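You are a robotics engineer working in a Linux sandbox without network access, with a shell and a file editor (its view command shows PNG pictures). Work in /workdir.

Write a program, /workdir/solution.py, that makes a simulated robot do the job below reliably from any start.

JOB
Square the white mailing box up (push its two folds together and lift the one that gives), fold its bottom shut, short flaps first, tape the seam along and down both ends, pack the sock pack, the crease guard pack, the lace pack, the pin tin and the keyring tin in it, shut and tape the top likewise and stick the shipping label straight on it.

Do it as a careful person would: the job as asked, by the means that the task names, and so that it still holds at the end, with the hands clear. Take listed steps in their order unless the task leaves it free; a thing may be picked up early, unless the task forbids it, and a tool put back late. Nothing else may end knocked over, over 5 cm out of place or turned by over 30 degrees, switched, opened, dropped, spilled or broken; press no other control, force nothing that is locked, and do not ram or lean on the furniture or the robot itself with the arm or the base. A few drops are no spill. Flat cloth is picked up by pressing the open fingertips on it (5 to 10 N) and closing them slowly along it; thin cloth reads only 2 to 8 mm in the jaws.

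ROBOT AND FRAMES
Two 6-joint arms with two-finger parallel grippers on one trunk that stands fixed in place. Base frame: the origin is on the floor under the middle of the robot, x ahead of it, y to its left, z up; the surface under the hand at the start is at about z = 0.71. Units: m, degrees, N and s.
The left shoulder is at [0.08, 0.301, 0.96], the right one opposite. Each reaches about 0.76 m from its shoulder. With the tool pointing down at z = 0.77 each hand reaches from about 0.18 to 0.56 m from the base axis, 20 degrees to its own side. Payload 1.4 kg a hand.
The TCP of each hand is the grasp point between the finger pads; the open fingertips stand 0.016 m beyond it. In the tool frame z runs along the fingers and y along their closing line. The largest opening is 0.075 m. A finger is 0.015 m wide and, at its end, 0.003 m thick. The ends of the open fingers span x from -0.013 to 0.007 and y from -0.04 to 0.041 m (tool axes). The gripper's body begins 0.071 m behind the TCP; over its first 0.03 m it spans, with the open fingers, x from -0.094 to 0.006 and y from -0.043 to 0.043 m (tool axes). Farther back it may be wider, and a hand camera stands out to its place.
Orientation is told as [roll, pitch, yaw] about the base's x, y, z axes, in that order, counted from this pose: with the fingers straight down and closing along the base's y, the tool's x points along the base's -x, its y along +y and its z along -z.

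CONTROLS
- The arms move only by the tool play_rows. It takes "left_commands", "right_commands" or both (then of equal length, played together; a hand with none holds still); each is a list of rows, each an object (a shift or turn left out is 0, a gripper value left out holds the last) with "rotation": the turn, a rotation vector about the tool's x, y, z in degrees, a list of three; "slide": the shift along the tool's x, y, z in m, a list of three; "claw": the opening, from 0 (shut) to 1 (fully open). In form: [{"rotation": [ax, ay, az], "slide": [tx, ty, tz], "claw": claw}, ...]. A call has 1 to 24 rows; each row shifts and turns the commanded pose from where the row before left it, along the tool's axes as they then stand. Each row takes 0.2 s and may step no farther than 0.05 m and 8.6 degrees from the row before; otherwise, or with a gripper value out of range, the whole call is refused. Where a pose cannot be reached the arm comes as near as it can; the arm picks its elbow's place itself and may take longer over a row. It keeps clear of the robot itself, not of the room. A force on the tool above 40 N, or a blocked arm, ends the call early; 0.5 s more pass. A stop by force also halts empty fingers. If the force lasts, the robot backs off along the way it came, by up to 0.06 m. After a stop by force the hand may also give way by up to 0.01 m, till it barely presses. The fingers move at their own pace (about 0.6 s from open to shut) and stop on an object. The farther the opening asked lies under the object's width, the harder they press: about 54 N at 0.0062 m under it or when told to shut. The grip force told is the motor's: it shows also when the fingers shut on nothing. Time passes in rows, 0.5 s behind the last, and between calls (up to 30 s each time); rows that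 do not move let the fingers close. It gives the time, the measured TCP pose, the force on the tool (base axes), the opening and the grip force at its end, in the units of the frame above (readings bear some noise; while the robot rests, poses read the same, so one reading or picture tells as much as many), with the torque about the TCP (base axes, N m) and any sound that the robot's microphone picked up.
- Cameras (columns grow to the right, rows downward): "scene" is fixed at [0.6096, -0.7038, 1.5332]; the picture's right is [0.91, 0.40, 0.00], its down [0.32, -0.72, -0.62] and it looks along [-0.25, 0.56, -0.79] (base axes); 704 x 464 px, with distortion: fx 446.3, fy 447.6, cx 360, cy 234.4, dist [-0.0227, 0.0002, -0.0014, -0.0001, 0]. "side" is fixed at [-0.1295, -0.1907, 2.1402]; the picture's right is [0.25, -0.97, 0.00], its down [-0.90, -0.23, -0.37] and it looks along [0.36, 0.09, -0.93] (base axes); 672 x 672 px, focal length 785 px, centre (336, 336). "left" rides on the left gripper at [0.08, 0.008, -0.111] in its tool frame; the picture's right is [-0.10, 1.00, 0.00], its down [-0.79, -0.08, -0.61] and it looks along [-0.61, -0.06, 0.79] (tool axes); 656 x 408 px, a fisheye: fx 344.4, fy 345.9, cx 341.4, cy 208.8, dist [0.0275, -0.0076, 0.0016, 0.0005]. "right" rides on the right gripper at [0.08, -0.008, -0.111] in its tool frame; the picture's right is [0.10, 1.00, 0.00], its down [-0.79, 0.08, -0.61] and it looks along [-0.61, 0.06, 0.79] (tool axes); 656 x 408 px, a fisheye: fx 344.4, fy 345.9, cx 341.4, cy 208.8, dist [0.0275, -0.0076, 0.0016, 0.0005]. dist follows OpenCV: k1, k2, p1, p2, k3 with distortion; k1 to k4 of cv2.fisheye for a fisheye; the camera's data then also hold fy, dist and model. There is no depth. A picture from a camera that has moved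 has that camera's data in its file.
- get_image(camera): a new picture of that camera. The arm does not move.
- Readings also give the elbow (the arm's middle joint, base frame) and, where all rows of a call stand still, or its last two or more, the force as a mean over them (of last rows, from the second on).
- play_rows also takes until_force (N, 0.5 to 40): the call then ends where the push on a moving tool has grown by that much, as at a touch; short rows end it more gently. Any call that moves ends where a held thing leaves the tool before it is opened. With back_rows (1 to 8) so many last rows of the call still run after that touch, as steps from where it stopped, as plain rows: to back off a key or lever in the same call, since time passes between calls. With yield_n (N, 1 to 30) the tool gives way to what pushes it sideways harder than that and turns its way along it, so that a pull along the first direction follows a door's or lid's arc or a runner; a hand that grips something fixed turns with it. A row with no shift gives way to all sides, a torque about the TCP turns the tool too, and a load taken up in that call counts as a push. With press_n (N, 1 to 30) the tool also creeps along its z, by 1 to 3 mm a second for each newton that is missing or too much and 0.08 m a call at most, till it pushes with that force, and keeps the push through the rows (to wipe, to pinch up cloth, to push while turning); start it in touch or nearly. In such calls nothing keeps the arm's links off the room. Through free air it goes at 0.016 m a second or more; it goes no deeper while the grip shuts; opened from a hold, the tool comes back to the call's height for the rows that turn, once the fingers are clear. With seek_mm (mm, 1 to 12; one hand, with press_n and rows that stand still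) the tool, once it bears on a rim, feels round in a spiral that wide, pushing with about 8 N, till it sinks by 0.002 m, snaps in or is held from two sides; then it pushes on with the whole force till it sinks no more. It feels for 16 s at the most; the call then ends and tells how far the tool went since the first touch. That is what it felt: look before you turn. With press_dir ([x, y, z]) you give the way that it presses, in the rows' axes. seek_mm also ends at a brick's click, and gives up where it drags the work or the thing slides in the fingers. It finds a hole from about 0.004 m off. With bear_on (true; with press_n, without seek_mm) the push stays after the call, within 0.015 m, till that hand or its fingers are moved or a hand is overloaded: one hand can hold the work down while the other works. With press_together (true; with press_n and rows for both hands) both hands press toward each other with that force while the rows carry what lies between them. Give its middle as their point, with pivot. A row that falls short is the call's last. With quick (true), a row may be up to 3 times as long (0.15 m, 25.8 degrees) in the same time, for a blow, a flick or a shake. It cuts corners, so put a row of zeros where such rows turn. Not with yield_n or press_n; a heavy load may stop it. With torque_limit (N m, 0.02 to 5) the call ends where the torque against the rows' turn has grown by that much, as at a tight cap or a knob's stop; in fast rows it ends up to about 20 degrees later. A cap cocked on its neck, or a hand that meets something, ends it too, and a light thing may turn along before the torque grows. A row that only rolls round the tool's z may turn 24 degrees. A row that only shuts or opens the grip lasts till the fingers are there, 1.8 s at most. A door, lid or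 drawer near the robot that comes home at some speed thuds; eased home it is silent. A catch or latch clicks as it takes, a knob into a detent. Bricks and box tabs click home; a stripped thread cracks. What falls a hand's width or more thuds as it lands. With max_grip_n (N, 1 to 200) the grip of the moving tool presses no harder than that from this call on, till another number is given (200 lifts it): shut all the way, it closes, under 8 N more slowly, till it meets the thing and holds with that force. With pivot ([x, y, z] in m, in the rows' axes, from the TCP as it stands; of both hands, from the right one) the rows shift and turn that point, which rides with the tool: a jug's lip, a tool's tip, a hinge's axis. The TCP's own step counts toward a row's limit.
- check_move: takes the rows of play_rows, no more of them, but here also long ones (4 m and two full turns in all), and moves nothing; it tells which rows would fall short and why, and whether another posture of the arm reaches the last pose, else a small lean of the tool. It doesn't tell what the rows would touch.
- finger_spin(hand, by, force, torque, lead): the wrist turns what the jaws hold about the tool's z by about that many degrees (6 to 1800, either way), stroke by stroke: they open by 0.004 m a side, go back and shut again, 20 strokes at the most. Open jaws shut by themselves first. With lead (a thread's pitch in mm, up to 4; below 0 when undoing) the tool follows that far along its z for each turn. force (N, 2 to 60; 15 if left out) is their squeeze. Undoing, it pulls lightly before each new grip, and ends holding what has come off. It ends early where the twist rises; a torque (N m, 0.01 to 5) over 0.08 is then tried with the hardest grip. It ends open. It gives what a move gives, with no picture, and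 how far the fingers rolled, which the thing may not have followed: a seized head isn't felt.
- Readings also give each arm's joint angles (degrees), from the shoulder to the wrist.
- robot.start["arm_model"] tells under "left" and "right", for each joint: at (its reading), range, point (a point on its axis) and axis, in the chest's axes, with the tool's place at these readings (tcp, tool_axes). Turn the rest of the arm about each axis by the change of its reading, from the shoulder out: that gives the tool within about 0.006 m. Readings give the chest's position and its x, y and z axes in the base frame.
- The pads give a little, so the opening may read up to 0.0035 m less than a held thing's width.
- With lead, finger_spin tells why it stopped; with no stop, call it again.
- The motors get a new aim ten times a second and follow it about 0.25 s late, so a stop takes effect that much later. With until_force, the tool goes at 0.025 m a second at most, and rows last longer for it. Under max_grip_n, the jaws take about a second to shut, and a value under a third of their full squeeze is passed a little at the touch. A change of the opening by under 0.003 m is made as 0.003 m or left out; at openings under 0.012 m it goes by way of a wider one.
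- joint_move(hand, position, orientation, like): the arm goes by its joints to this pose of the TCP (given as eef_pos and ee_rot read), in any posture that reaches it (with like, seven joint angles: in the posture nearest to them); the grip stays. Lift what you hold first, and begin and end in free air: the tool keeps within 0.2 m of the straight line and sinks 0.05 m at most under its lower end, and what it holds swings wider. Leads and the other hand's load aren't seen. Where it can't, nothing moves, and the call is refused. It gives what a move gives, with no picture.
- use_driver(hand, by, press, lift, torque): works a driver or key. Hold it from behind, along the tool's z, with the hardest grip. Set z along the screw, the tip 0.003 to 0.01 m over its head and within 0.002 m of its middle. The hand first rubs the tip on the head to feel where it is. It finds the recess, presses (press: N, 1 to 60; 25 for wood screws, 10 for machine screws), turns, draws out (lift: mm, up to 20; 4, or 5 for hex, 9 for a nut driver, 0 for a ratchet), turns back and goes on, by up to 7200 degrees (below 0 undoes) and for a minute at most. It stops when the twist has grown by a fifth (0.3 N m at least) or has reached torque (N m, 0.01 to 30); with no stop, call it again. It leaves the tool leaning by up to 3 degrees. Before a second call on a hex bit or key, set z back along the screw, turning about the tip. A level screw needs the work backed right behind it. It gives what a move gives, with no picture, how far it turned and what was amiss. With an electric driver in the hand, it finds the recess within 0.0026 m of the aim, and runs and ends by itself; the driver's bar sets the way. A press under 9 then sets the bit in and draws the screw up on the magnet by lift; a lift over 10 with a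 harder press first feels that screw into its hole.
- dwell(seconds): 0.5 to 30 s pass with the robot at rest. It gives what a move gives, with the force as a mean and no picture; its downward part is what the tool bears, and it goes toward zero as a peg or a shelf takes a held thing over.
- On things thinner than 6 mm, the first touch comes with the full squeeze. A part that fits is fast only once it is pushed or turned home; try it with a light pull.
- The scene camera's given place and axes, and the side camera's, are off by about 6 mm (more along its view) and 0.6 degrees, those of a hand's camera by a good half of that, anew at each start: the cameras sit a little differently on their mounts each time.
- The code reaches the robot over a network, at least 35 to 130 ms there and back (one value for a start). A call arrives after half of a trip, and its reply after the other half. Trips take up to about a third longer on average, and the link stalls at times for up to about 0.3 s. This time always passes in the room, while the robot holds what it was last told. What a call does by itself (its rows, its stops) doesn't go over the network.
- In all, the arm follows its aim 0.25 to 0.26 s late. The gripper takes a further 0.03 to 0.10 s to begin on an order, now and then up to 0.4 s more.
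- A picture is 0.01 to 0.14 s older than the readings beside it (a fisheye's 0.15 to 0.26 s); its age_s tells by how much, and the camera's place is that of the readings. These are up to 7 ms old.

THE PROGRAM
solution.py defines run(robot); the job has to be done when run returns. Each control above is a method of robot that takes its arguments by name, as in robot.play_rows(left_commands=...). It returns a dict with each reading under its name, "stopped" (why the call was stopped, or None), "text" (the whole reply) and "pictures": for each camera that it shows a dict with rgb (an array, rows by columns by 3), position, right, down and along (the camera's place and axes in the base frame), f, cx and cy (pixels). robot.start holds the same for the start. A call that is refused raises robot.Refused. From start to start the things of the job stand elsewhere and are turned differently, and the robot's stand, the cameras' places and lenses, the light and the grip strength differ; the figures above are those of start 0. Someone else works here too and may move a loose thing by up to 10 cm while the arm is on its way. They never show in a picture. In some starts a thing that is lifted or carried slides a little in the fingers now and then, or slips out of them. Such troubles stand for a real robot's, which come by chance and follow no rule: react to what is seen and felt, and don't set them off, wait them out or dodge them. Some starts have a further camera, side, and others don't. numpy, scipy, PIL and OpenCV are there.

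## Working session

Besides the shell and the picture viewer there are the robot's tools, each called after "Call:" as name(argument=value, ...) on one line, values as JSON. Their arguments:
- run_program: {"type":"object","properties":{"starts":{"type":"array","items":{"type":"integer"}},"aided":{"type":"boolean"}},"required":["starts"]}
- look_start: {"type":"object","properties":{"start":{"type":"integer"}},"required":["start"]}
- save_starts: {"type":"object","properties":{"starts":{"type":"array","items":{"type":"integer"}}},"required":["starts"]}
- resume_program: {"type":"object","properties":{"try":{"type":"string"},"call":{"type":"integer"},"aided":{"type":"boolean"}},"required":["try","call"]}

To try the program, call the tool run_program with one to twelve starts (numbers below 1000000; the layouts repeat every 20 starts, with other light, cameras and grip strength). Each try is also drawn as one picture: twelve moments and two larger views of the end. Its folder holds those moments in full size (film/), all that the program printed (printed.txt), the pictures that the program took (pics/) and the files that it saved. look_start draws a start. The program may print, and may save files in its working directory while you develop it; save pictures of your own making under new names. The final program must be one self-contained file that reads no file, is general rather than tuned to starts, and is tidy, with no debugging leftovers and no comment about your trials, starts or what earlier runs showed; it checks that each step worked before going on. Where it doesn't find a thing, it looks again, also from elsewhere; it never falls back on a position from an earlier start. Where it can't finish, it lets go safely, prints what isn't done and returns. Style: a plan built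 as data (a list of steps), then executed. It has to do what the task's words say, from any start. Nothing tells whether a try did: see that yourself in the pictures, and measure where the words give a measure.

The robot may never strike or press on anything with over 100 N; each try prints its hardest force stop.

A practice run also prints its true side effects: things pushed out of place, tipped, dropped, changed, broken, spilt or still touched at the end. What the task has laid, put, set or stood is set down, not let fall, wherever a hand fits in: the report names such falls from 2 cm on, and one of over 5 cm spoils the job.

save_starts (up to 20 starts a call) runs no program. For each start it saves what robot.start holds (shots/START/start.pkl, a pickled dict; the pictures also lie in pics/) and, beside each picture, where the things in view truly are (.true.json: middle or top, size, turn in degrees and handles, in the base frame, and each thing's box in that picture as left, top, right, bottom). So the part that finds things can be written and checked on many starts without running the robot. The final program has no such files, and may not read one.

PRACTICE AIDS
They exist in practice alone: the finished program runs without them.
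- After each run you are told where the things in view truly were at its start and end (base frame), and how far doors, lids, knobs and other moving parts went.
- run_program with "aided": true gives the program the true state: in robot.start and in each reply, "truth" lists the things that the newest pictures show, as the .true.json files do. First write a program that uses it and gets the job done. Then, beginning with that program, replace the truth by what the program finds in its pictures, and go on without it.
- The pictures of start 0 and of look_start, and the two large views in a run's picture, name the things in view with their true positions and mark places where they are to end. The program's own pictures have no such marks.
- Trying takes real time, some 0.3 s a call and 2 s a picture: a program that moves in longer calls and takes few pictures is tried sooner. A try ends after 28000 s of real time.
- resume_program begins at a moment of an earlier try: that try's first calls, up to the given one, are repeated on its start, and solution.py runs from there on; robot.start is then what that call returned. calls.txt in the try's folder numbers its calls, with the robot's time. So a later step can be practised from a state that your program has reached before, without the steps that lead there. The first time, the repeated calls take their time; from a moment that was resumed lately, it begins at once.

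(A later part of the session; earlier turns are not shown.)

View /workdir/view/a.png

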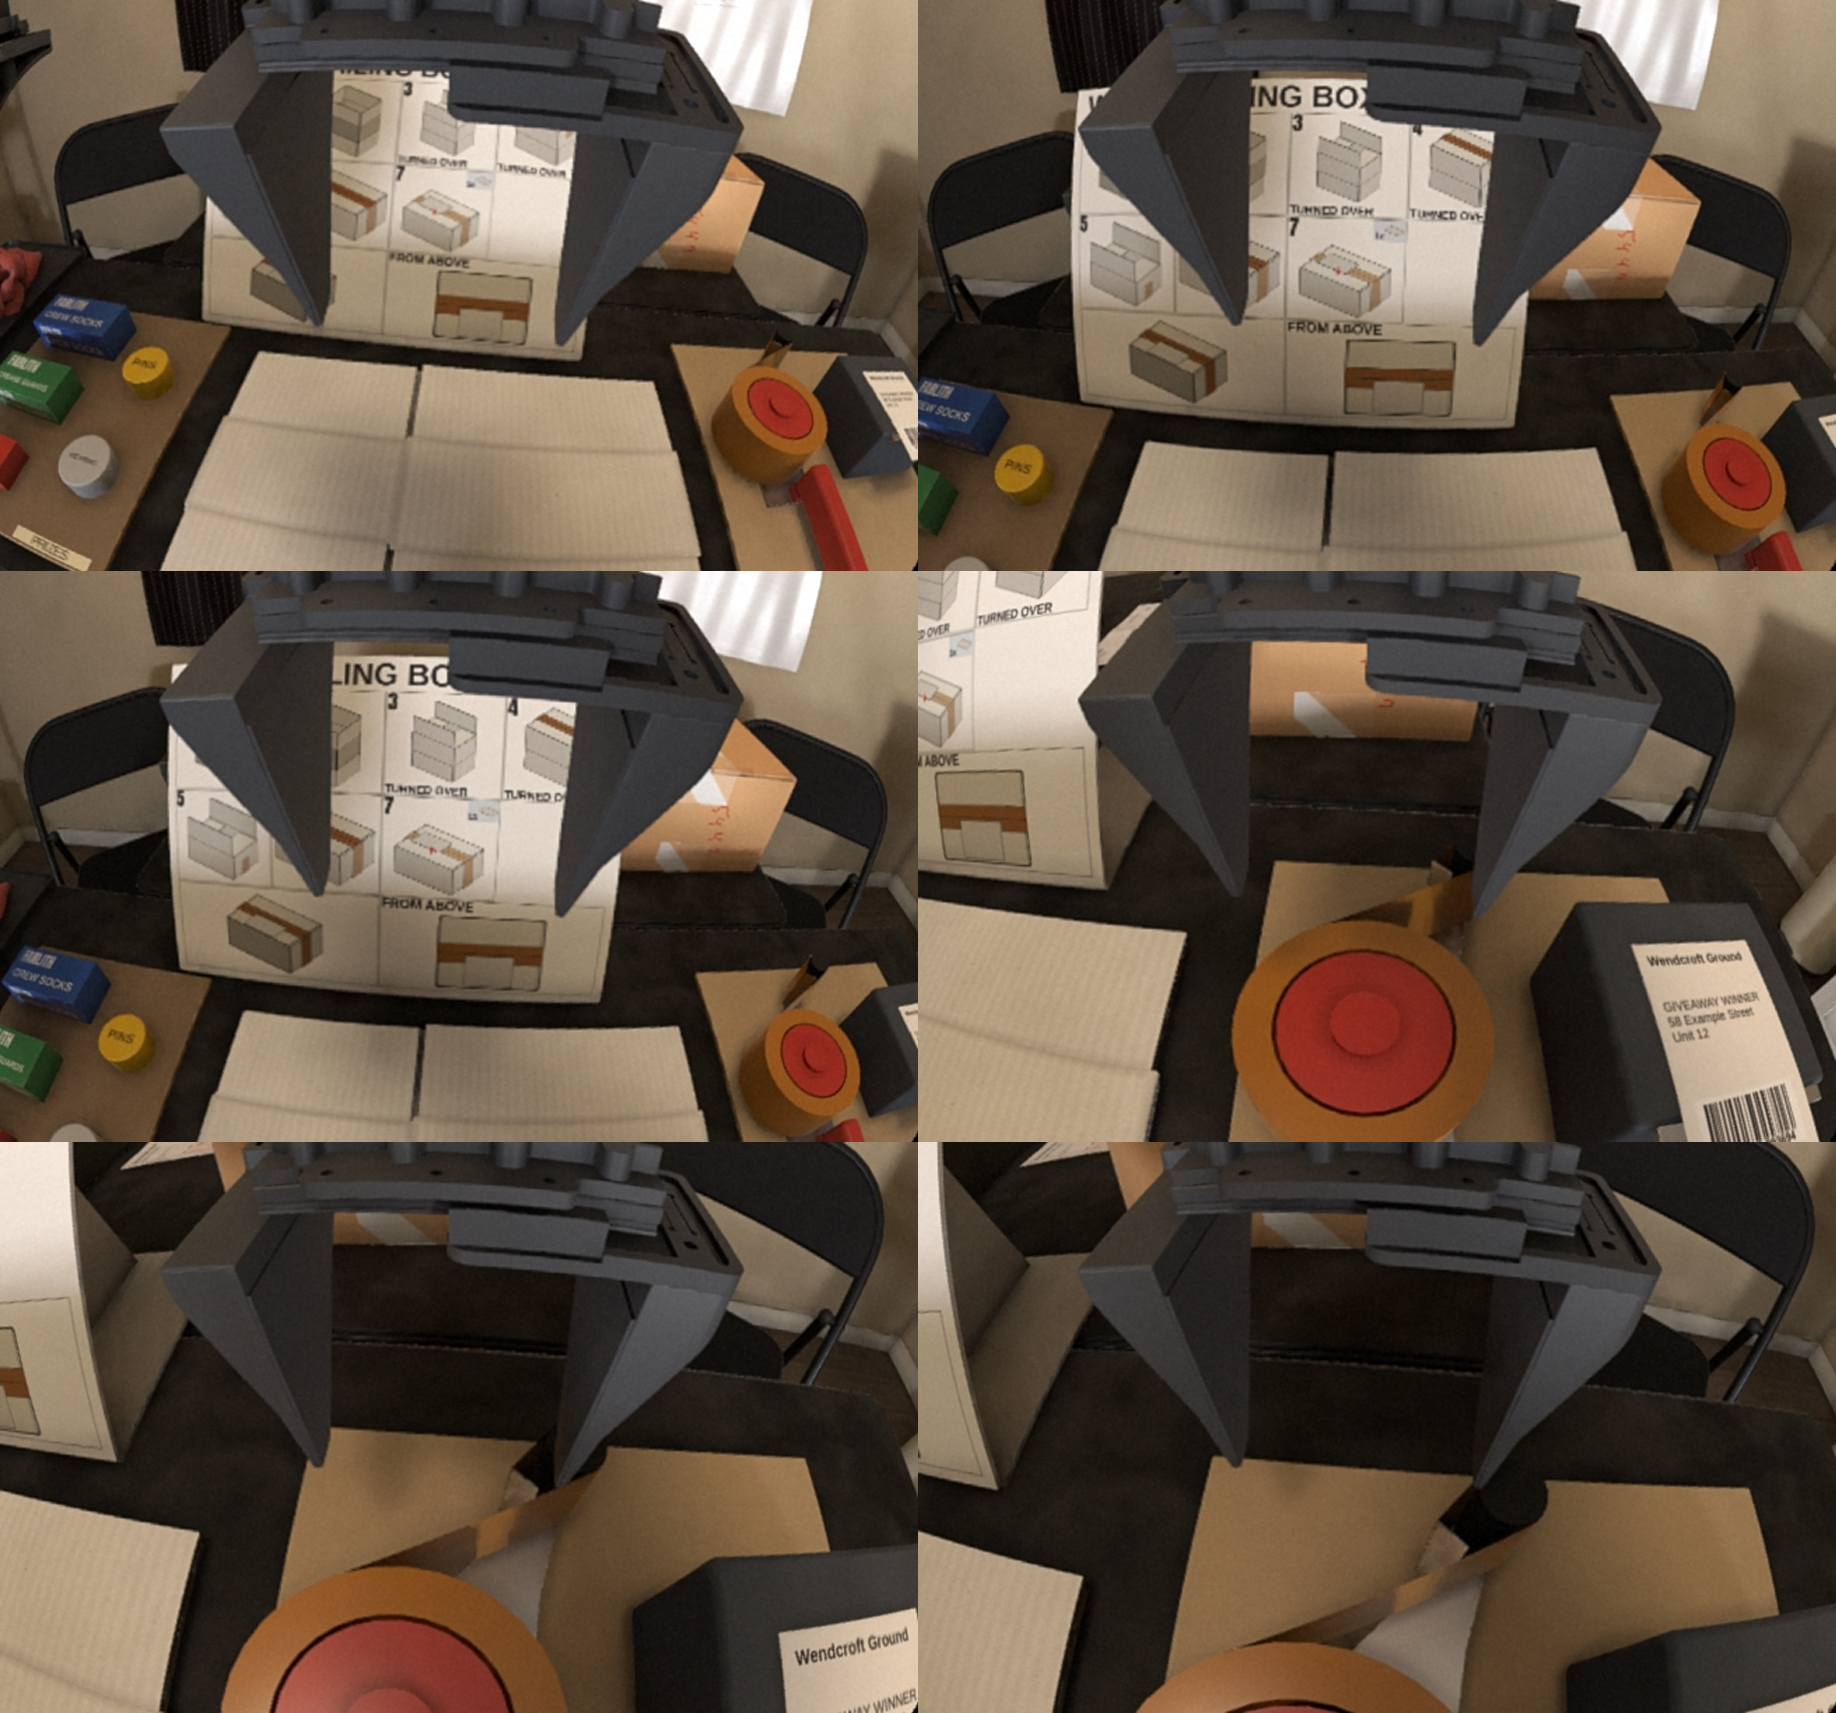

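View /workdir/view/b.png

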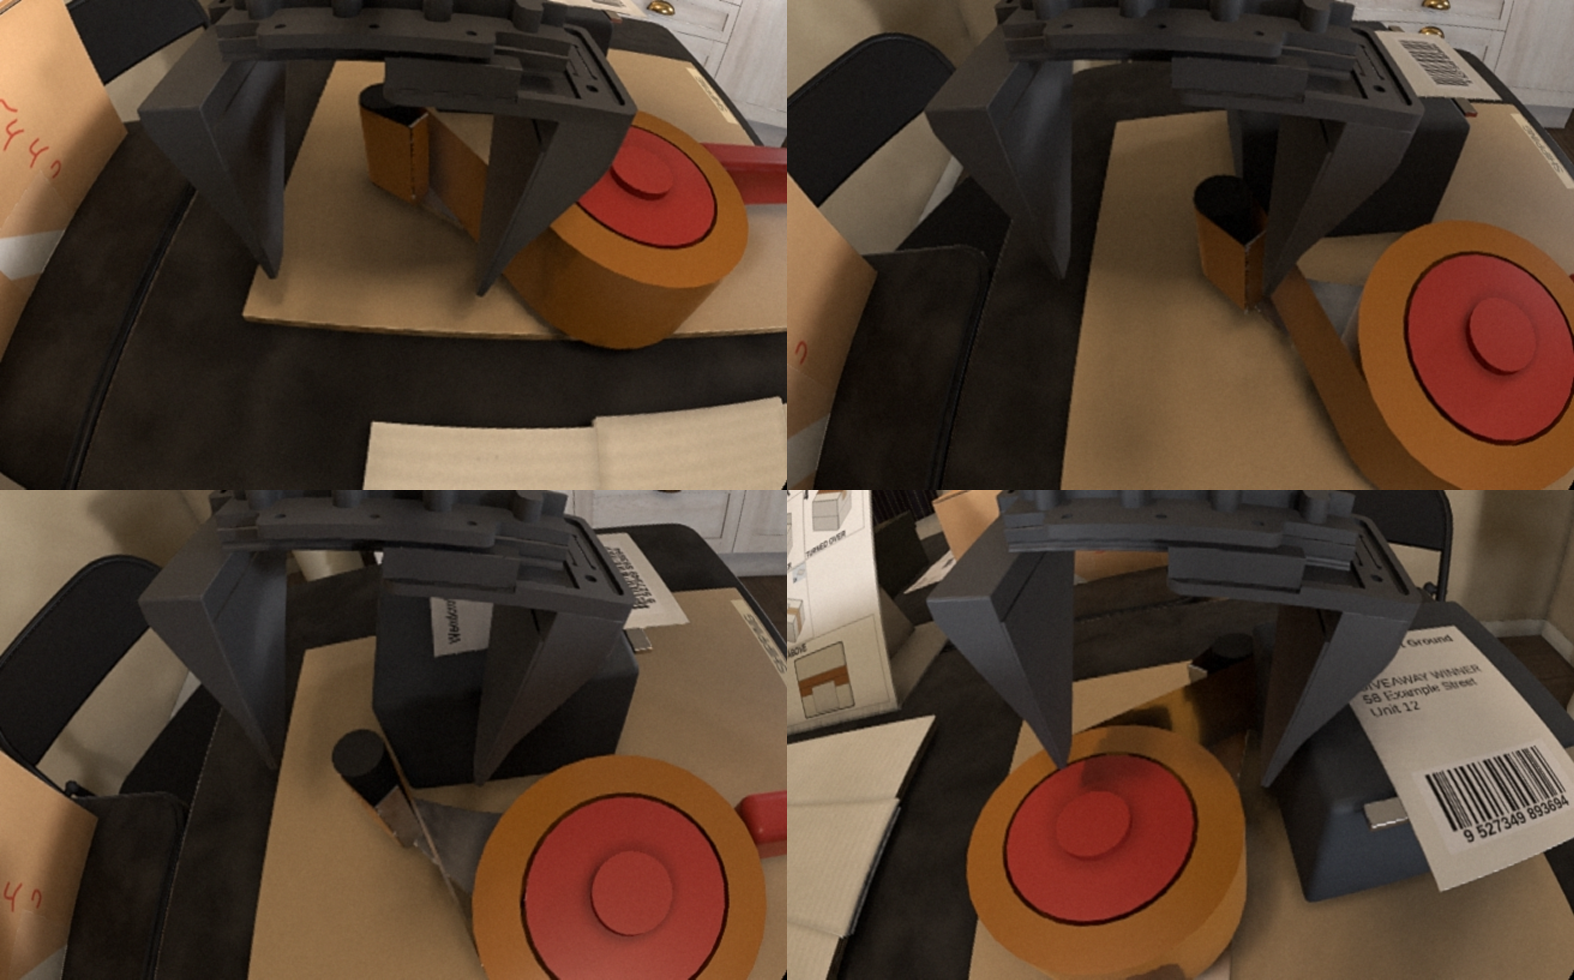

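```bash
cd /workdir; pip list 2>/dev/null | head -50; which gcc g++ cc; python3 - <<'E'
import pickle,numpy as np
from scipy.spatial.transform import Rotation as Rot
np.set_printoptions(precision=4,suppress=True,linewidth=200)
for s in (0,7,12):
  st=pickle.load(open(f'shots/{s}/start.pkl','rb'))
  for h in('left','right'):
    m=st['arm_model'][h]; idx=[0,1,3,4,5,6]
    at=np.radians(m['at'])[idx]; P=np.array(m['point'])[idx]; A=np.array(m['axis'])[idx]; A/=np.linalg.norm(A,axis=1)[:,None]
    q=np.radians([0,0,90,0,90,0])
    R=np.eye(3);t=np.zeros(3);pts=[];ax=[]
    for i in range(6):
        pts.append(R@P[i]+t);ax.append(R@A[i])
        Q=Rot.from_rotvec(A[i]*(q[i]-at[i])).as_matrix()
        t=t+R@(P[i]-Q@P[i]);R=R@Q
    print(s,h,np.array(pts).ravel(),'\n   ',np.array(ax).ravel().round(3),'\n   ',R@m['tcp']+t,(R@np.array(m['tool_axes']).T).T.ravel())
E
```

```text
0 left [ 0.06    0.3    -0.0409  0.08    0.3     0.      0.08    0.3     0.264   0.325   0.2999  0.324   0.399   0.3     0.3635  0.4343  0.3     0.324 ] 
    [ 0.  0. -1. -0.  1.  0. -0.  1. -0. -0.  1. -0. -0. -0.  1. -1. -0. -0.] 
    [0.5653 0.3    0.28  ] [ 0.     -0.0001 -1.      0.      1.     -0.0001  1.      0.      0.0001]
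0 right [ 0.06   -0.3    -0.0409  0.08   -0.3     0.      0.0801 -0.3     0.264   0.325  -0.3     0.3239  0.399  -0.3     0.3634  0.4343 -0.3001  0.3239] 
    [ 0.  0.  1.  0.  1.  0.  0.  1. -0.  0.  1. -0. -0.  0. -1.  1. -0. -0.] 
    [ 0.5653 -0.3001  0.2799] [-0.0002  0.     -1.      0.0002  1.     -0.0001  1.     -0.0002 -0.0002]
7 left [ 0.06    0.3    -0.0409  0.08    0.3     0.      0.08    0.3     0.2639  0.325   0.3     0.324   0.399   0.3     0.3635  0.4343  0.3     0.324 ] 
    [ 0.  0. -1. -0.  1.  0. -0.  1.  0. -0.  1.  0. -0. -0.  1. -1. -0. -0.] 
    [0.5654 0.3    0.28  ] [-0.     -0.0001 -1.     -0.0001  1.      0.      1.      0.0001  0.    ]
7 right [ 0.06   -0.3    -0.0409  0.08   -0.3     0.      0.08   -0.3     0.264   0.3251 -0.3     0.324   0.3991 -0.3     0.3635  0.4344 -0.3     0.3239] 
    [ 0.  0.  1. -0.  1.  0. -0.  1. -0. -0.  1.  0. -0. -0. -1.  1.  0.  0.] 
    [ 0.5654 -0.3     0.28  ] [-0.     -0.0001 -1.     -0.0001  1.     -0.0001  1.      0.      0.    ]
12 left [ 0.06    0.3    -0.0409  0.08    0.2999 -0.      0.08    0.3     0.264   0.325   0.3     0.324   0.399   0.3     0.3634  0.4343  0.3     0.324 ] 
    [ 0.  0. -1. -0.  1.  0. -0.  1.  0. -0.  1.  0. -0. -0.  1. -1. -0.  0.] 
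    [0.5653 0.3    0.28  ] [ 0. -0. -1. -0.  1.  0.  1.  0. -0.]
12 right [ 0.06   -0.3    -0.0409  0.08   -0.3     0.      0.08   -0.3     0.264   0.3249 -0.3     0.324   0.399  -0.3001  0.3636  0.4342 -0.3     0.3241] 
    [ 0.  0.  1.  0.  1.  0.  0.  1. -0.  0.  1. -0. -0. -0. -1.  1. -0.  0.] 
    [ 0.5653 -0.3     0.2801] [ 0.     -0.0001 -1.      0.0001  1.     -0.0001  1.     -0.0001  0.    ]which: no gcc in (/usr/local/sbin:/usr/local/bin:/usr/sbin:/usr/bin:/sbin:/bin)
which: no g++ in (/usr/local/sbin:/usr/local/bin:/usr/sbin:/usr/bin:/sbin:/bin)
which: no cc in (/usr/local/sbin:/usr/local/bin:/usr/sbin:/usr/bin:/sbin:/bin)
```

```bash
cd /workdir; cat > dev/kin.py <<'E'
import numpy as np, cv2, time, pickle, os, sys
from scipy.spatial.transform import Rotation as Rot
np.set_printoptions(precision=4, suppress=True, linewidth=200)
R0=np.diag([-1.,1,-1])
RT=np.array([[0,0,1.],[0,1,0],[-1,0,0]])
SIDE={'left':1.,'right':-1.}
LO=np.array([-148,-88,2,-88,2,-118.]); HI=np.array([173,118,175,88,178,118.])
CHEST=0.96
def rx(a):
    c,s=np.cos(np.radians(a)),np.sin(np.radians(a)); return np.array([[1,0,0],[0,c,-s],[0,s,c]])
def ry(a):
    c,s=np.cos(np.radians(a)),np.sin(np.radians(a)); return np.array([[c,0,s],[0,1,0],[-s,0,c]])
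def rz(a):
    c,s=np.cos(np.radians(a)),np.sin(np.radians(a)); return np.array([[c,-s,0],[s,c,0],[0,0,1]])
def rpy(r,p,y): return rz(y)@ry(p)@rx(r)@R0
def torpy(R): return Rot.from_matrix(R@R0).as_euler('xyz',degrees=True)
def chain(h,q):
    s=SIDE[h]
    p1=np.array([0.06,0.3*s,CHEST]); A=rz(-s*q[0])
    p2=p1+A@[0.02,0,0]; B=A@ry(q[1])
    p3=p2+B@[0,0,0.264]; C=B@ry(q[2]-90)
    p4=p3+C@[0.245,0,0.06]; D=C@ry(q[3])
    p5=p4+D@[0.074,0,0]; E=D@rz(s*(q[4]-90))
    F=E@rx(-s*q[5])
    tcp=p5+F@[0.1663,0,-0.044]
    pts=np.array([p1,p2,p3,p4,p5,p5]); axes=np.array([[0,0,-s],A[:,1],A[:,1],A[:,1],s*D[:,2],-s*E[:,0]])
    return tcp,F@RT,pts,axes
def fk(h,q): return chain(h,q)[:2]
def jac(h,q,point=None):
    p,R,pts,ax=chain(h,q)
    return np.vstack([np.cross(ax,(p if point is None else point)-pts).T,ax.T])
def ik(h,p,R):
    s=SIDE[h]; F=R@RT.T
    w=np.asarray(p)-F@[0.1663,0,-0.044]-[0.06,0.3*s,CHEST]
    yaw=np.degrees(np.arctan2(w[1],w[0])); M=rz(-yaw)@F
    b=np.degrees(np.arcsin(np.clip(M[1,0],-1,1))); phi=np.degrees(np.arctan2(-M[2,0],M[0,0])); c=np.degrees(np.arctan2(-M[1,2],M[1,1]))
    if phi<-120: phi+=360
    u=np.hypot(w[0],w[1])-0.02-0.074*np.cos(np.radians(phi)); v=w[2]+0.074*np.sin(np.radians(phi))
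    l1,l2=0.264,np.hypot(0.245,0.06); d=np.hypot(u,v)
    ce=(d*d-l1*l1-l2*l2)/(2*l1*l2)
    e=np.degrees(np.arccos(np.clip(ce,-1,1)))
    if ce>1: e=-np.degrees(np.arccosh(ce))
    q2=np.degrees(np.arctan2(u,v)-np.arctan2(l2*np.sin(np.radians(e)),l1+l2*np.cos(np.radians(e))))
    q3=e+np.degrees(np.arctan2(0.06,0.245))
    return np.array([-s*yaw,q2,q3,phi-q2-q3+90,90+s*b,-s*c])
def margin(q): return min(np.min(q-LO),np.min(HI-q),q[2]-13.8)
def joints(r,h): return np.delete(np.array(r[h+'_joint angles'],float),2)
E
cat > dev/lib1.py <<'E'
class Bot:
    def __init__(s,robot):
        s.r=robot; s.last=robot.start; s.cmd={}; s.log=[]
        for h in('left','right'): s.cmd[h]=s.pose(h)
        s.known=set(robot.start)|{'truth'}
    def pose(s,h): return np.array(s.last[h+'_eef_pos']),rpy(*s.last[h+'_ee_rot'])
    def rec(s,tag):
        d={k:v for k,v in s.last.items() if k not in('pictures','text','arm_model')}
        d['tag']=tag; d['cmd']=dict(s.cmd); s.log.append(d)
        ex={k:v for k,v in s.last.items() if k not in s.known and 'allow a turn' not in k}
        if ex or s.last['stopped']: print('EXTRA',tag,ex,s.last['stopped'])
    def play(s,paths,tag='',claw=None,**kw):
        n=max(len(v) for v in paths.values())
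        for i in range(0,n,24):
            args={}
            for h,path in paths.items():
                rows=[]
                for k in range(i,min(n,i+24)):
                    p,R=s.cmd[h]; q,Q=path[min(k,len(path)-1)]
                    rows.append({'slide':(R.T@(q-p)).tolist(),'rotation':np.degrees(Rot.from_matrix(R.T@Q).as_rotvec()).tolist()}); s.cmd[h]=(np.array(q),Q)
                    if claw is not None: rows[-1]['claw']=claw
                args[h+'_commands']=rows
            s.last=s.r.play_rows(**args,**kw); s.rec(tag)
        return s.last
    def jpath(s,h,q,step=0.04,turn=7):
        q0=ik(h,*s.cmd[h]); n=1
        while True:
            P=[fk(h,q0+(q-q0)*i/n) for i in range(n+1)]
            if all(np.linalg.norm(a[0]-b[0])<step and np.degrees(Rot.from_matrix(a[1].T@b[1]).magnitude())<turn for a,b in zip(P,P[1:])): return P[1:]
            n+=1
    def jgo(s,tag='',**t):
        kw={k:t.pop(k) for k in list(t) if k not in('left','right')}
        return s.play({h:s.jpath(h,np.array(q,float)) for h,q in t.items()},tag,**kw)
    def shot(s,c,tag=''):
        r=s.r.get_image(camera=c); s.log[-1].setdefault('pics',{})[c]=r['pictures'][c]; s.log[-1].setdefault('truths',{})[c]=r.get('truth'); return r
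    def save(s): pickle.dump(s.log,open('log.pkl','wb'))
E
cat > dev/e2.py <<'E'
def run(robot):
    b=Bot(robot); b.rec('start'); b.log[-1]['pics']=robot.start['pictures']
    rng=np.random.default_rng(1)
    park={'left':ik('left',[0.3,0.45,0.97],rpy(0,0,20)),'right':ik('right',[0.3,-0.45,0.97],rpy(0,0,-20))}
    b.jgo('park',**park); b.shot('scene'); b.shot('side')
    for h in('right','left'):
        s=SIDE[h]; k=0
        while k<30:
            p=np.array([rng.uniform(0.22,0.42),s*rng.uniform(-0.08,0.5),rng.uniform(0.87,1.0)])
            R=rpy(rng.uniform(-40,40),rng.uniform(-35,20),rng.uniform(-90,90))
            q=ik(h,p,R)
            if margin(q)<5: continue
            path=b.jpath(h,q)
            pts=np.array([[0,0,0.016],[0.1,0,-0.11],[-0.094,0.043,-0.07],[-0.094,-0.043,-0.07]])
            W=np.vstack([a+pts@Q.T for a,Q in path])
            if W[:,2].min()<0.83 or W[:,0].max()>0.52 or W[:,0].min()<0.16: continue
            b.jgo('r',**{h:q}); b.r.dwell(seconds=0.5); b.last=b.r.dwell(seconds=0.5); b.rec('dw'); b.shot(h); k+=1
        b.jgo('park',**{h:park[h]})
    b.save()
    r=robot.joint_move(hand='right',position=[0.3,-0.3,0.95],orientation=[0,0,0]); print(r['text'])
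    r=robot.play_rows(right_commands=[{}]); print(r['text'])
    r=robot.play_rows(right_commands=[{'slide':[0,0,-0.04]}]*4); print(r['text'])
E
cat dev/kin.py dev/lib1.py dev/e2.py > solution.py; python3 - <<'E'
import sys; sys.path.insert(0,'/workdir/dev')
from kin import *
for s in (0,7,12):
  st=pickle.load(open(f'/workdir/shots/{s}/start.pkl','rb'))
  for h in('left','right'):
    q=joints(st,h); p,R=fk(h,q); print(p-st[h+'_eef_pos'],torpy(R)-st[h+'_ee_rot'],ik(h,p,R)-q)
E
```

```text
[-0.0001  0.      0.0003] [ 0.0231 -0.0391  0.0003] [ 0. -0.  0. -0.  0.  0.]
[ 0.0003 -0.0002 -0.0002] [-0.0289 -0.012  -0.0003] [ 0. -0.  0.  0.  0.  0.]
[ 0.0003 -0.0001  0.0002] [-0.0801 -0.0087 -0.0049] [ 0. -0.  0. -0.  0. -0.]
[-0.      0.0003 -0.0001] [0.0454 0.0021 0.0983] [-0. -0. -0.  0.  0. -0.]
[-0.0001 -0.0002  0.0001] [0.0472 0.0234 0.0006] [ 0. -0. -0.  0.  0.  0.]
[-0.0002 -0.0001 -0.0004] [-0.0274  0.0234 -0.0002] [ 0. -0.  0. -0.  0.  0.]
```

Call:
run_program(starts=[0,11,17], aided=true)

```text
start 0: the program ran to its end; ended at 318 s after 249 calls; force stops 0; side effects: none; picture: runs/003_start0/film.png
truly, at the start (base frame, m): white mailing box middle [0.335, 0.035, 0.712], turned -90.0 degrees; sock pack middle [0.445, 0.37, 0.735], turned -90.0 degrees; white mailing box inside top [0.29, 0.035, 0.798], turned -90.0 degrees; crease guard pack middle [0.35, 0.375, 0.733], turned -90.0 degrees; lace pack middle [0.26, 0.38, 0.729], turned -90.0 degrees; pin tin middle [0.405, 0.25, 0.729], turned -90.0 degrees; keyring tin middle [0.29, 0.255, 0.727], turned -90.0 degrees; shipping label middle [0.37, -0.512, 0.791], turned -90.0 degrees; prize board middle [0.35, 0.325, 0.713], turned -90.0 degrees; white mailing box back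 bottom flap middle [0.241, -0.135, 0.722], turned to 0.0 degrees (shut 90.0, open 0.0); white mailing box front bottom flap middle [0.241, 0.035, 0.712], turned to 0.0 degrees (shut 90.0, open 0.0); white mailing box left bottom flap middle [0.245, 0.07, 0.719], turned to 0.0 degrees (shut 90.0, open 0.0); white mailing box back wall middle [0.335, -0.135, 0.722], turned to 178.0 degrees (shut 90.0, open 0.0); white mailing box left wall middle [0.335, 0.07, 0.719], turned to 2.0 degrees (shut 90.0, open 0.0); white mailing box right bottom flap middle [0.245, -0.17, 0.715], turned to -0.0 degrees (shut 90.0, open 0.0); white mailing box right wall middle [0.335, -0.17, 0.715], turned to 2.0 degrees (shut 90.0, open 0.0)
truly, at the end (base frame, m): white mailing box middle [0.335, 0.035, 0.712], turned -90.0 degrees; sock pack middle [0.445, 0.37, 0.735], turned -90.0 degrees; white mailing box inside top [0.29, 0.035, 0.798], turned -90.0 degrees; crease guard pack middle [0.35, 0.375, 0.733], turned -90.0 degrees; lace pack middle [0.26, 0.38, 0.729], turned -90.0 degrees; pin tin middle [0.405, 0.25, 0.729], turned -90.0 degrees; keyring tin middle [0.29, 0.255, 0.727], turned -90.0 degrees; shipping label middle [0.37, -0.512, 0.791], turned -90.0 degrees; prize board middle [0.35, 0.325, 0.713], turned -90.0 degrees; red tape gun middle [0.363, -0.365, 0.745], turned 0.0 degrees; red t-shirt middle [0.474, 0.629, 0.75], its own corners (two of the hem, then the upper outer ends) [[0.555, 0.584, 0.716], [0.387, 0.559, 0.726], [0.41, 0.616, 0.715], [0.51, 0.629, 0.715]], the middle of its top edge [0.387, 0.689, 0.72], 19% lying open; white mailing box right wall middle [0.335, -0.17, 0.715], turned to 2.0 degrees (shut 90.0, open 0.0); white mailing box right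 bottom flap middle [0.245, -0.17, 0.715], turned to -0.0 degrees (shut 90.0, open 0.0); tan work board middle [0.365, -0.44, 0.713], turned -90.0 degrees; white mailing box back wall middle [0.335, -0.135, 0.722], turned to 178.0 degrees (shut 90.0, open 0.0); white mailing box back bottom flap middle [0.241, -0.135, 0.722], turned to 0.0 degrees (shut 90.0, open 0.0)
truly, parts that move: white mailing box back bottom flap turns from 90 (shut) to 0 (open) degrees: 0 at the start, 0 to 0 on the way, 0 at the end; white mailing box front bottom flap turns from 90 (shut) to 0 (open) degrees: 0 at the start, 0 to 0 on the way, 0 at the end; white mailing box left bottom flap turns from 90 (shut) to 0 (open) degrees: 0 at the start, 0 to 0 on the way, 0 at the end; white mailing box back wall turns from 90 (shut) to 0 (open) degrees: 178 at the start, 178 to 178 on the way, 178 at the end; white mailing box left wall turns from 90 (shut) to 0 (open) degrees: 2 at the start, 2 to 2 on the way, 2 at the end; white mailing box right bottom flap turns from 90 (shut) to 0 (open) degrees: -0 at the start, -0 to -0 on the way, -0 at the end; white mailing box right wall turns from 90 (shut) to 0 (open) degrees: 2 at the start, 2 to 2 on the way, 2 at the end; white mailing box right top flap turns from 90 (shut) to 0 (open) degrees: -0 at the start, -0 to -0 on the way, -0 at the end
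force': [-0.54, 0.4, -0.18]} None
EXTRA dw {'left_mean force': [-2.86, -3.31, -2.13], 'right_mean force': [-0.33, 0.2, -0.16]} None
time: 315.6
left_eef_pos: [0.301, 0.4517, 0.9686]
left_ee_rot: [-0.8, 1.0, 21.1]
left_ft_force: [3.0, 2.6, 1.8]
left_ft_torque: [-0.09, 0.0, 0.03]
left_width: 0.075
left_grip_force: 0.1
left_joint angles: [-31.0, 13.3, 0.0, 92.5, 75.3, 89.4, -9.9]
left_elbow: [0.1287, 0.3412, 1.2169]
right_eef_pos: [0.2996, -0.3027, 0.9506]
right_ee_rot: [0.1, 1.3, 1.0]
right_ft_force: [3.5, 0.0, 1.8]
right_ft_torque: [-0.03, 0.0, 0.07]
right_width: 0.075
right_grip_force: 0.2
right_joint angles: [-0.4, 4.1, 0.0, 107.3, 69.9, 89.9, -1.4]
right_elbow: [0.099, -0.3, 1.2231]
chest position: [-0.0001, -0.0001, 0.9599]
chest axes: [[1.0, 0.0, 0.0], [0.0, 1.0, 0.0], [0.0, 0.0, 1.0]]
time: 316.4
left_eef_pos: [0.301, 0.4516, 0.9685]
left_ee_rot: [-0.8, 1.0, 21.1]
left_ft_force: [3.8, 2.1, 0.7]
left_mean force: [3.16, 2.37, 1.42]
left_ft_torque: [-0.06, 0.02, 0.04]
left_width: 0.075
left_grip_force: 0.1
left_joint angles: [-31.0, 13.2, 0.0, 92.5, 75.3, 89.4, -9.9]
left_elbow: [0.1287, 0.3412, 1.2169]
right_eef_pos: [0.3017, -0.3005, 0.9492]
right_ee_rot: [0.1, 0.7, 0.3]
right_ft_force: [3.2, -0.2, 1.2]
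right_mean force: [3.27, -0.31, 0.99]
right_ft_torque: [0.01, 0.04, 0.03]
right_width: 0.075
right_grip_force: 0.0
right_joint angles: [-0.1, 4.1, 0.0, 107.5, 69.2, 89.9, -0.4]
right_elbow: [0.099, -0.3, 1.2231]
right joints allow a turn about the tool's z of: [120.0, -120.0]
chest position: [-0.0001, -0.0001, 0.9599]
chest axes: [[1.0, 0.0, 0.0], [0.0, 1.0, 0.0], [0.0, 0.0, 1.0]]
time: 317.5
left_eef_pos: [0.3009, 0.4515, 0.9685]
left_ee_rot: [-0.8, 1.0, 21.1]
left_ft_force: [3.7, 2.6, 1.3]
left_ft_torque: [-0.03, 0.02, 0.05]
left_width: 0.075
left_grip_force: 0.1
left_joint angles: [-31.0, 13.2, 0.0, 92.5, 75.3, 89.4, -9.9]
left_elbow: [0.1287, 0.3412, 1.2169]
right_eef_pos: [0.3034, -0.3006, 1.0285]
right_ee_rot: [0.1, -0.1, 0.3]
right_ft_force: [-1.4, 0.2, -1.2]
right_ft_torque: [0.01, -0.05, 0.01]
right_width: 0.075
right_grip_force: 0.0
right_joint angles: [-0.1, 4.2, 0.0, 89.2, 86.6, 89.9, -0.4]
right_elbow: [0.099, -0.3, 1.2231]
right hand out of reach, approached as far as the arm can: row 3 (row 3: joint 4 at its end (1 is at the shoulder); short by 0.036 m and 0.0 degrees)
right joints allow a turn about the tool's z of: [110.0, -110.0]
chest position: [-0.0001, -0.0001, 0.9599]
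chest axes: [[1.0, 0.0, 0.0], [0.0, 1.0, 0.0], [0.0, 0.0, 1.0]]

start 11: the program ran to its end; ended at 315 s after 249 calls; force stops 0; side effects: none; picture: runs/003_start11/film.png
truly, at the start (base frame, m): white mailing box middle [0.458, 0.039, 0.712], turned -82.0 degrees; sock pack middle [0.595, 0.37, 0.735], turned -90.0 degrees; white mailing box inside top [0.414, 0.033, 0.798], turned -82.0 degrees; crease guard pack middle [0.5, 0.375, 0.733], turned -90.0 degrees; lace pack middle [0.41, 0.38, 0.729], turned -90.0 degrees; pin tin middle [0.555, 0.25, 0.729], turned -90.0 degrees; keyring tin middle [0.44, 0.255, 0.727], turned -90.0 degrees; shipping label middle [0.537, -0.521, 0.791], turned -83.0 degrees; white mailing box front bottom flap middle [0.365, 0.026, 0.712], turned to 0.0 degrees (shut 90.0, open 0.0); white mailing box left bottom flap middle [0.364, 0.061, 0.719], turned to 0.0 degrees (shut 90.0, open 0.0); white mailing box back bottom flap middle [0.388, -0.142, 0.722], turned to 0.0 degrees (shut 90.0, open 0.0); white mailing box right bottom flap middle [0.397, -0.177, 0.715], turned to -0.0 degrees (shut 90.0, open 0.0); white mailing box left wall middle [0.454, 0.073, 0.719], turned to 2.0 degrees (shut 90.0, open 0.0); white mailing box back wall middle [0.481, -0.13, 0.722], turned to 178.0 degrees (shut 90.0, open 0.0); white mailing box right wall middle [0.486, -0.165, 0.715], turned to 2.0 degrees (shut 90.0, open 0.0); red t-shirt middle [0.624, 0.629, 0.75], its own corners (two of the hem, then the upper outer ends) [[0.705, 0.584, 0.716], [0.537, 0.559, 0.726], [0.56, 0.616, 0.715], [0.66, 0.629, 0.715]], the middle of its top edge [0.537, 0.689, 0.72], 19% lying open
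truly, at the end (base frame, m): white mailing box middle [0.458, 0.039, 0.712], turned -82.0 degrees; sock pack middle [0.595, 0.37, 0.735], turned -90.0 degrees; white mailing box inside top [0.414, 0.033, 0.798], turned -82.0 degrees; crease guard pack middle [0.5, 0.375, 0.733], turned -90.0 degrees; lace pack middle [0.41, 0.38, 0.729], turned -90.0 degrees; pin tin middle [0.555, 0.25, 0.729], turned -90.0 degrees; keyring tin middle [0.44, 0.255, 0.727], turned -90.0 degrees; shipping label middle [0.537, -0.521, 0.791], turned -83.0 degrees; prize board middle [0.5, 0.325, 0.713], turned -90.0 degrees; white mailing box right bottom flap middle [0.397, -0.177, 0.715], turned to -0.0 degrees (shut 90.0, open 0.0); white mailing box back bottom flap middle [0.388, -0.142, 0.722], turned to 0.0 degrees (shut 90.0, open 0.0); red tape gun middle [0.512, -0.376, 0.745], turned 7.0 degrees; white mailing box right wall middle [0.486, -0.165, 0.715], turned to 2.0 degrees (shut 90.0, open 0.0); white mailing box back wall middle [0.481, -0.13, 0.722], turned to 178.0 degrees (shut 90.0, open 0.0); tan work board middle [0.523, -0.45, 0.713], turned -83.0 degrees; red t-shirt middle [0.624, 0.629, 0.75], its own corners (two of the hem, then the upper outer ends) [[0.705, 0.584, 0.716], [0.537, 0.559, 0.726], [0.56, 0.616, 0.715], [0.66, 0.629, 0.715]], the middle of its top edge [0.537, 0.689, 0.72], 19% lying open
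truly, parts that move: white mailing box front bottom flap turns from 90 (shut) to 0 (open) degrees: 0 at the start, 0 to 0 on the way, 0 at the end; white mailing box left bottom flap turns from 90 (shut) to 0 (open) degrees: 0 at the start, 0 to 0 on the way, 0 at the end; white mailing box back bottom flap turns from 90 (shut) to 0 (open) degrees: 0 at the start, 0 to 0 on the way, 0 at the end; white mailing box right bottom flap turns from 90 (shut) to 0 (open) degrees: -0 at the start, -0 to -0 on the way, -0 at the end; white mailing box left wall turns from 90 (shut) to 0 (open) degrees: 2 at the start, 2 to 2 on the way, 2 at the end; white mailing box back wall turns from 90 (shut) to 0 (open) degrees: 178 at the start, 178 to 178 on the way, 178 at the end; white mailing box right wall turns from 90 (shut) to 0 (open) degrees: 2 at the start, 2 to 2 on the way, 2 at the end; white mailing box back top flap turns from 90 (shut) to 0 (open) degrees: 0 at the start, 0 to 0 on the way, 0 at the end
, 'right_mean force': [-0.32, 0.5, 0.09]} None
EXTRA dw {'left_mean force': [-3.01, -3.41, -1.9], 'right_mean force': [-0.43, 0.56, -0.07]} None
time: 312.8
left_eef_pos: [0.3015, 0.45, 0.9675]
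left_ee_rot: [-0.7, 0.8, 21.0]
left_ft_force: [3.0, 2.1, 1.3]
left_ft_torque: [-0.05, 0.03, 0.01]
left_width: 0.075
left_grip_force: 0.1
left_joint angles: [-30.7, 13.0, 0.0, 93.0, 74.9, 89.4, -9.7]
left_elbow: [0.128, 0.3409, 1.2169]
right_eef_pos: [0.2987, -0.3025, 0.9509]
right_ee_rot: [0.1, 1.3, 1.1]
right_ft_force: [2.3, -0.7, 1.2]
right_ft_torque: [-0.01, 0.01, 0.04]
right_width: 0.075
right_grip_force: 0.1
right_joint angles: [-0.4, 4.0, 0.0, 107.4, 70.0, 89.9, -1.4]
right_elbow: [0.098, -0.3003, 1.223]
chest position: [-0.0, 0.0001, 0.9602]
chest axes: [[1.0, 0.0, 0.0], [0.0, 1.0, 0.0], [0.0, 0.0, 1.0]]
time: 313.5
left_eef_pos: [0.3015, 0.45, 0.9675]
left_ee_rot: [-0.7, 0.8, 21.0]
left_ft_force: [3.4, 2.7, 2.1]
left_mean force: [3.41, 2.75, 1.78]
left_ft_torque: [-0.06, 0.03, 0.02]
left_width: 0.075
left_grip_force: 0.2
left_joint angles: [-30.7, 13.0, 0.0, 93.0, 74.9, 89.4, -9.7]
left_elbow: [0.128, 0.3409, 1.2169]
right_eef_pos: [0.3007, -0.3002, 0.9499]
right_ee_rot: [0.1, 0.8, 0.4]
right_ft_force: [2.2, -0.4, 1.3]
right_mean force: [3.24, -0.48, 1.16]
right_ft_torque: [0.02, 0.03, 0.01]
right_width: 0.075
right_grip_force: 0.0
right_joint angles: [-0.1, 4.0, 0.0, 107.5, 69.4, 89.9, -0.5]
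right_elbow: [0.098, -0.3003, 1.223]
right joints allow a turn about the tool's z of: [120.0, -120.0]
chest position: [-0.0, 0.0001, 0.9602]
chest axes: [[1.0, 0.0, 0.0], [0.0, 1.0, 0.0], [0.0, 0.0, 1.0]]
time: 314.7
left_eef_pos: [0.3015, 0.4499, 0.9675]
left_ee_rot: [-0.7, 0.8, 21.0]
left_ft_force: [2.6, 3.0, 1.1]
left_ft_torque: [-0.08, 0.03, 0.02]
left_width: 0.075
left_grip_force: 0.0
left_joint angles: [-30.7, 13.0, 0.0, 93.1, 74.9, 89.4, -9.7]
left_elbow: [0.128, 0.3409, 1.2169]
right_eef_pos: [0.3043, -0.3, 1.0295]
right_ee_rot: [0.1, -0.4, 0.2]
right_ft_force: [-1.1, -1.1, -2.1]
right_ft_torque: [-0.03, -0.05, 0.06]
right_width: 0.075
right_grip_force: 0.0
right_joint angles: [0.0, 4.1, 0.0, 89.0, 86.5, 89.9, -0.2]
right_elbow: [0.099, -0.3, 1.223]
right hand out of reach, approached as far as the arm can: row 3 (row 3: joint 4 at its end (1 is at the shoulder); short by 0.037 m and 0.0 degrees)
right joints allow a turn about the tool's z of: [110.0, -110.0]
chest position: [-0.0, 0.0001, 0.9602]
chest axes: [[1.0, 0.0, 0.0], [0.0, 1.0, 0.0], [0.0, 0.0, 1.0]]

start 17: the program ran to its end; ended at 321 s after 249 calls; force stops 0; side effects: none; picture: runs/003_start17/film.png
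truly, at the start (base frame, m): white mailing box middle [0.481, 0.078, 0.712], turned -84.0 degrees; sock pack middle [0.595, 0.42, 0.735], turned -90.0 degrees; white mailing box inside top [0.437, 0.074, 0.798], turned -84.0 degrees; crease guard pack middle [0.5, 0.425, 0.733], turned -90.0 degrees; lace pack middle [0.41, 0.43, 0.729], turned -90.0 degrees; pin tin middle [0.555, 0.3, 0.729], turned -90.0 degrees; keyring tin middle [0.44, 0.305, 0.727], turned -90.0 degrees; shipping label middle [0.524, -0.465, 0.791], turned -95.0 degrees; label feeder middle [0.55, -0.467, 0.753], turned -95.0 degrees; tan work board middle [0.526, -0.393, 0.713], turned -95.0 degrees; red tape gun middle [0.531, -0.318, 0.745], turned -5.0 degrees; white mailing box left bottom flap middle [0.388, 0.104, 0.719], turned to 0.0 degrees (shut 90.0, open 0.0); prize board middle [0.5, 0.375, 0.713], turned -90.0 degrees; white mailing box left wall middle [0.478, 0.113, 0.719], turned to 2.0 degrees (shut 90.0, open 0.0); white mailing box front bottom flap middle [0.388, 0.069, 0.712], turned to 0.0 degrees (shut 90.0, open 0.0); white mailing box right bottom flap middle [0.411, -0.135, 0.715], turned to -0.0 degrees (shut 90.0, open 0.0)
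truly, at the end (base frame, m): white mailing box middle [0.481, 0.078, 0.712], turned -84.0 degrees; sock pack middle [0.595, 0.42, 0.735], turned -90.0 degrees; white mailing box inside top [0.437, 0.074, 0.798], turned -84.0 degrees; crease guard pack middle [0.5, 0.425, 0.733], turned -90.0 degrees; lace pack middle [0.41, 0.43, 0.729], turned -90.0 degrees; pin tin middle [0.555, 0.3, 0.729], turned -90.0 degrees; keyring tin middle [0.44, 0.305, 0.727], turned -90.0 degrees; shipping label middle [0.524, -0.465, 0.791], turned -95.0 degrees; prize board middle [0.5, 0.375, 0.713], turned -90.0 degrees; white mailing box right bottom flap middle [0.411, -0.135, 0.715], turned to -0.0 degrees (shut 90.0, open 0.0); white mailing box back bottom flap middle [0.404, -0.1, 0.722], turned to 0.0 degrees (shut 90.0, open 0.0); red tape gun middle [0.531, -0.318, 0.745], turned -5.0 degrees; tan work board middle [0.526, -0.393, 0.713], turned -95.0 degrees; label feeder middle [0.55, -0.467, 0.753], turned -95.0 degrees; white mailing box back wall middle [0.497, -0.091, 0.722], turned to 178.0 degrees (shut 90.0, open 0.0); white mailing box left bottom flap middle [0.388, 0.104, 0.719], turned to 0.0 degrees (shut 90.0, open 0.0)
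truly, parts that move: white mailing box left bottom flap turns from 90 (shut) to 0 (open) degrees: 0 at the start, 0 to 0 on the way, 0 at the end; white mailing box left wall turns from 90 (shut) to 0 (open) degrees: 2 at the start, 2 to 2 on the way, 2 at the end; white mailing box front bottom flap turns from 90 (shut) to 0 (open) degrees: 0 at the start, 0 to 0 on the way, 0 at the end; white mailing box right bottom flap turns from 90 (shut) to 0 (open) degrees: -0 at the start, -0 to -0 on the way, -0 at the end; white mailing box back bottom flap turns from 90 (shut) to 0 (open) degrees: 0 at the start, 0 to 0 on the way, 0 at the end; white mailing box right wall turns from 90 (shut) to 0 (open) degrees: 2 at the start, 2 to 2 on the way, 2 at the end; white mailing box back wall turns from 90 (shut) to 0 (open) degrees: 178 at the start, 178 to 178 on the way, 178 at the end; white mailing box back top flap turns from 90 (shut) to 0 (open) degrees: 0 at the start, 0 to 0 on the way, 0 at the end
ce': [-0.67, 0.4, -0.08]} None
EXTRA dw {'left_mean force': [-3.18, -3.0, -1.89], 'right_mean force': [-0.63, 0.33, -0.28]} None
time: 318.8
left_eef_pos: [0.3011, 0.4497, 0.9674]
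left_ee_rot: [-0.9, 1.0, 20.8]
left_ft_force: [3.3, 1.3, 1.2]
left_ft_torque: [-0.04, 0.0, 0.05]
left_width: 0.0751
left_grip_force: 0.1
left_joint angles: [-30.7, 13.1, 0.0, 93.0, 75.1, 89.3, -10.0]
left_elbow: [0.1281, 0.3409, 1.2169]
right_eef_pos: [0.2986, -0.3021, 0.9501]
right_ee_rot: [0.3, 1.5, 1.1]
right_ft_force: [2.8, 0.5, 1.2]
right_ft_torque: [-0.03, 0.03, 0.09]
right_width: 0.0751
right_grip_force: 0.0
right_joint angles: [-0.4, 4.1, 0.0, 107.5, 69.9, 89.8, -1.5]
right_elbow: [0.0991, -0.3, 1.223]
chest position: [0.0001, -0.0002, 0.9601]
chest axes: [[1.0, 0.0, 0.0], [0.0, 1.0, 0.0], [0.0, 0.0, 1.0]]
time: 319.6
left_eef_pos: [0.3011, 0.4497, 0.9674]
left_ee_rot: [-0.9, 1.0, 20.8]
left_ft_force: [2.5, 2.2, 1.7]
left_mean force: [3.38, 2.23, 1.37]
left_ft_torque: [-0.08, 0.0, 0.01]
left_width: 0.0751
left_grip_force: 0.1
left_joint angles: [-30.7, 13.1, 0.0, 93.0, 75.1, 89.3, -10.0]
left_elbow: [0.1281, 0.3409, 1.2169]
right_eef_pos: [0.3008, -0.3003, 0.9487]
right_ee_rot: [0.3, 0.9, 0.5]
right_ft_force: [2.9, -0.5, 1.3]
right_mean force: [3.24, -0.21, 1.02]
right_ft_torque: [0.02, 0.04, 0.04]
right_width: 0.0751
right_grip_force: 0.1
right_joint angles: [-0.1, 4.1, 0.0, 107.6, 69.2, 89.7, -0.6]
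right_elbow: [0.0991, -0.3, 1.223]
right joints allow a turn about the tool's z of: [120.0, -120.0]
chest position: [0.0001, -0.0002, 0.9601]
chest axes: [[1.0, 0.0, 0.0], [0.0, 1.0, 0.0], [0.0, 0.0, 1.0]]
time: 320.8
left_eef_pos: [0.301, 0.4496, 0.9674]
left_ee_rot: [-0.9, 1.0, 20.7]
left_ft_force: [3.1, 2.2, 0.1]
left_ft_torque: [-0.05, 0.0, 0.05]
left_width: 0.0751
left_grip_force: 0.1
left_joint angles: [-30.7, 13.0, 0.0, 93.0, 75.1, 89.3, -10.0]
left_elbow: [0.1281, 0.3409, 1.2169]
right_eef_pos: [0.3025, -0.2993, 1.027]
right_ee_rot: [0.3, 0.1, 0.2]
right_ft_force: [-1.5, -0.8, -2.4]
right_ft_torque: [0.0, -0.07, 0.04]
right_width: 0.0751
right_grip_force: 0.0
right_joint angles: [0.0, 4.0, 0.0, 89.7, 86.4, 89.7, -0.1]
right_elbow: [0.0991, -0.3, 1.223]
right hand out of reach, approached as far as the arm can: row 3 (row 3: joint 4 at its end (1 is at the shoulder); short by 0.038 m and 0.0 degrees)
right joints allow a turn about the tool's z of: [100.0, -110.0]
chest position: [0.0001, -0.0002, 0.9601]
chest axes: [[1.0, 0.0, 0.0], [0.0, 1.0, 0.0], [0.0, 0.0, 1.0]]
```

```bash
cd /workdir; ls runs
```

```text
002_start0
003_start0
003_start11
003_start17
```

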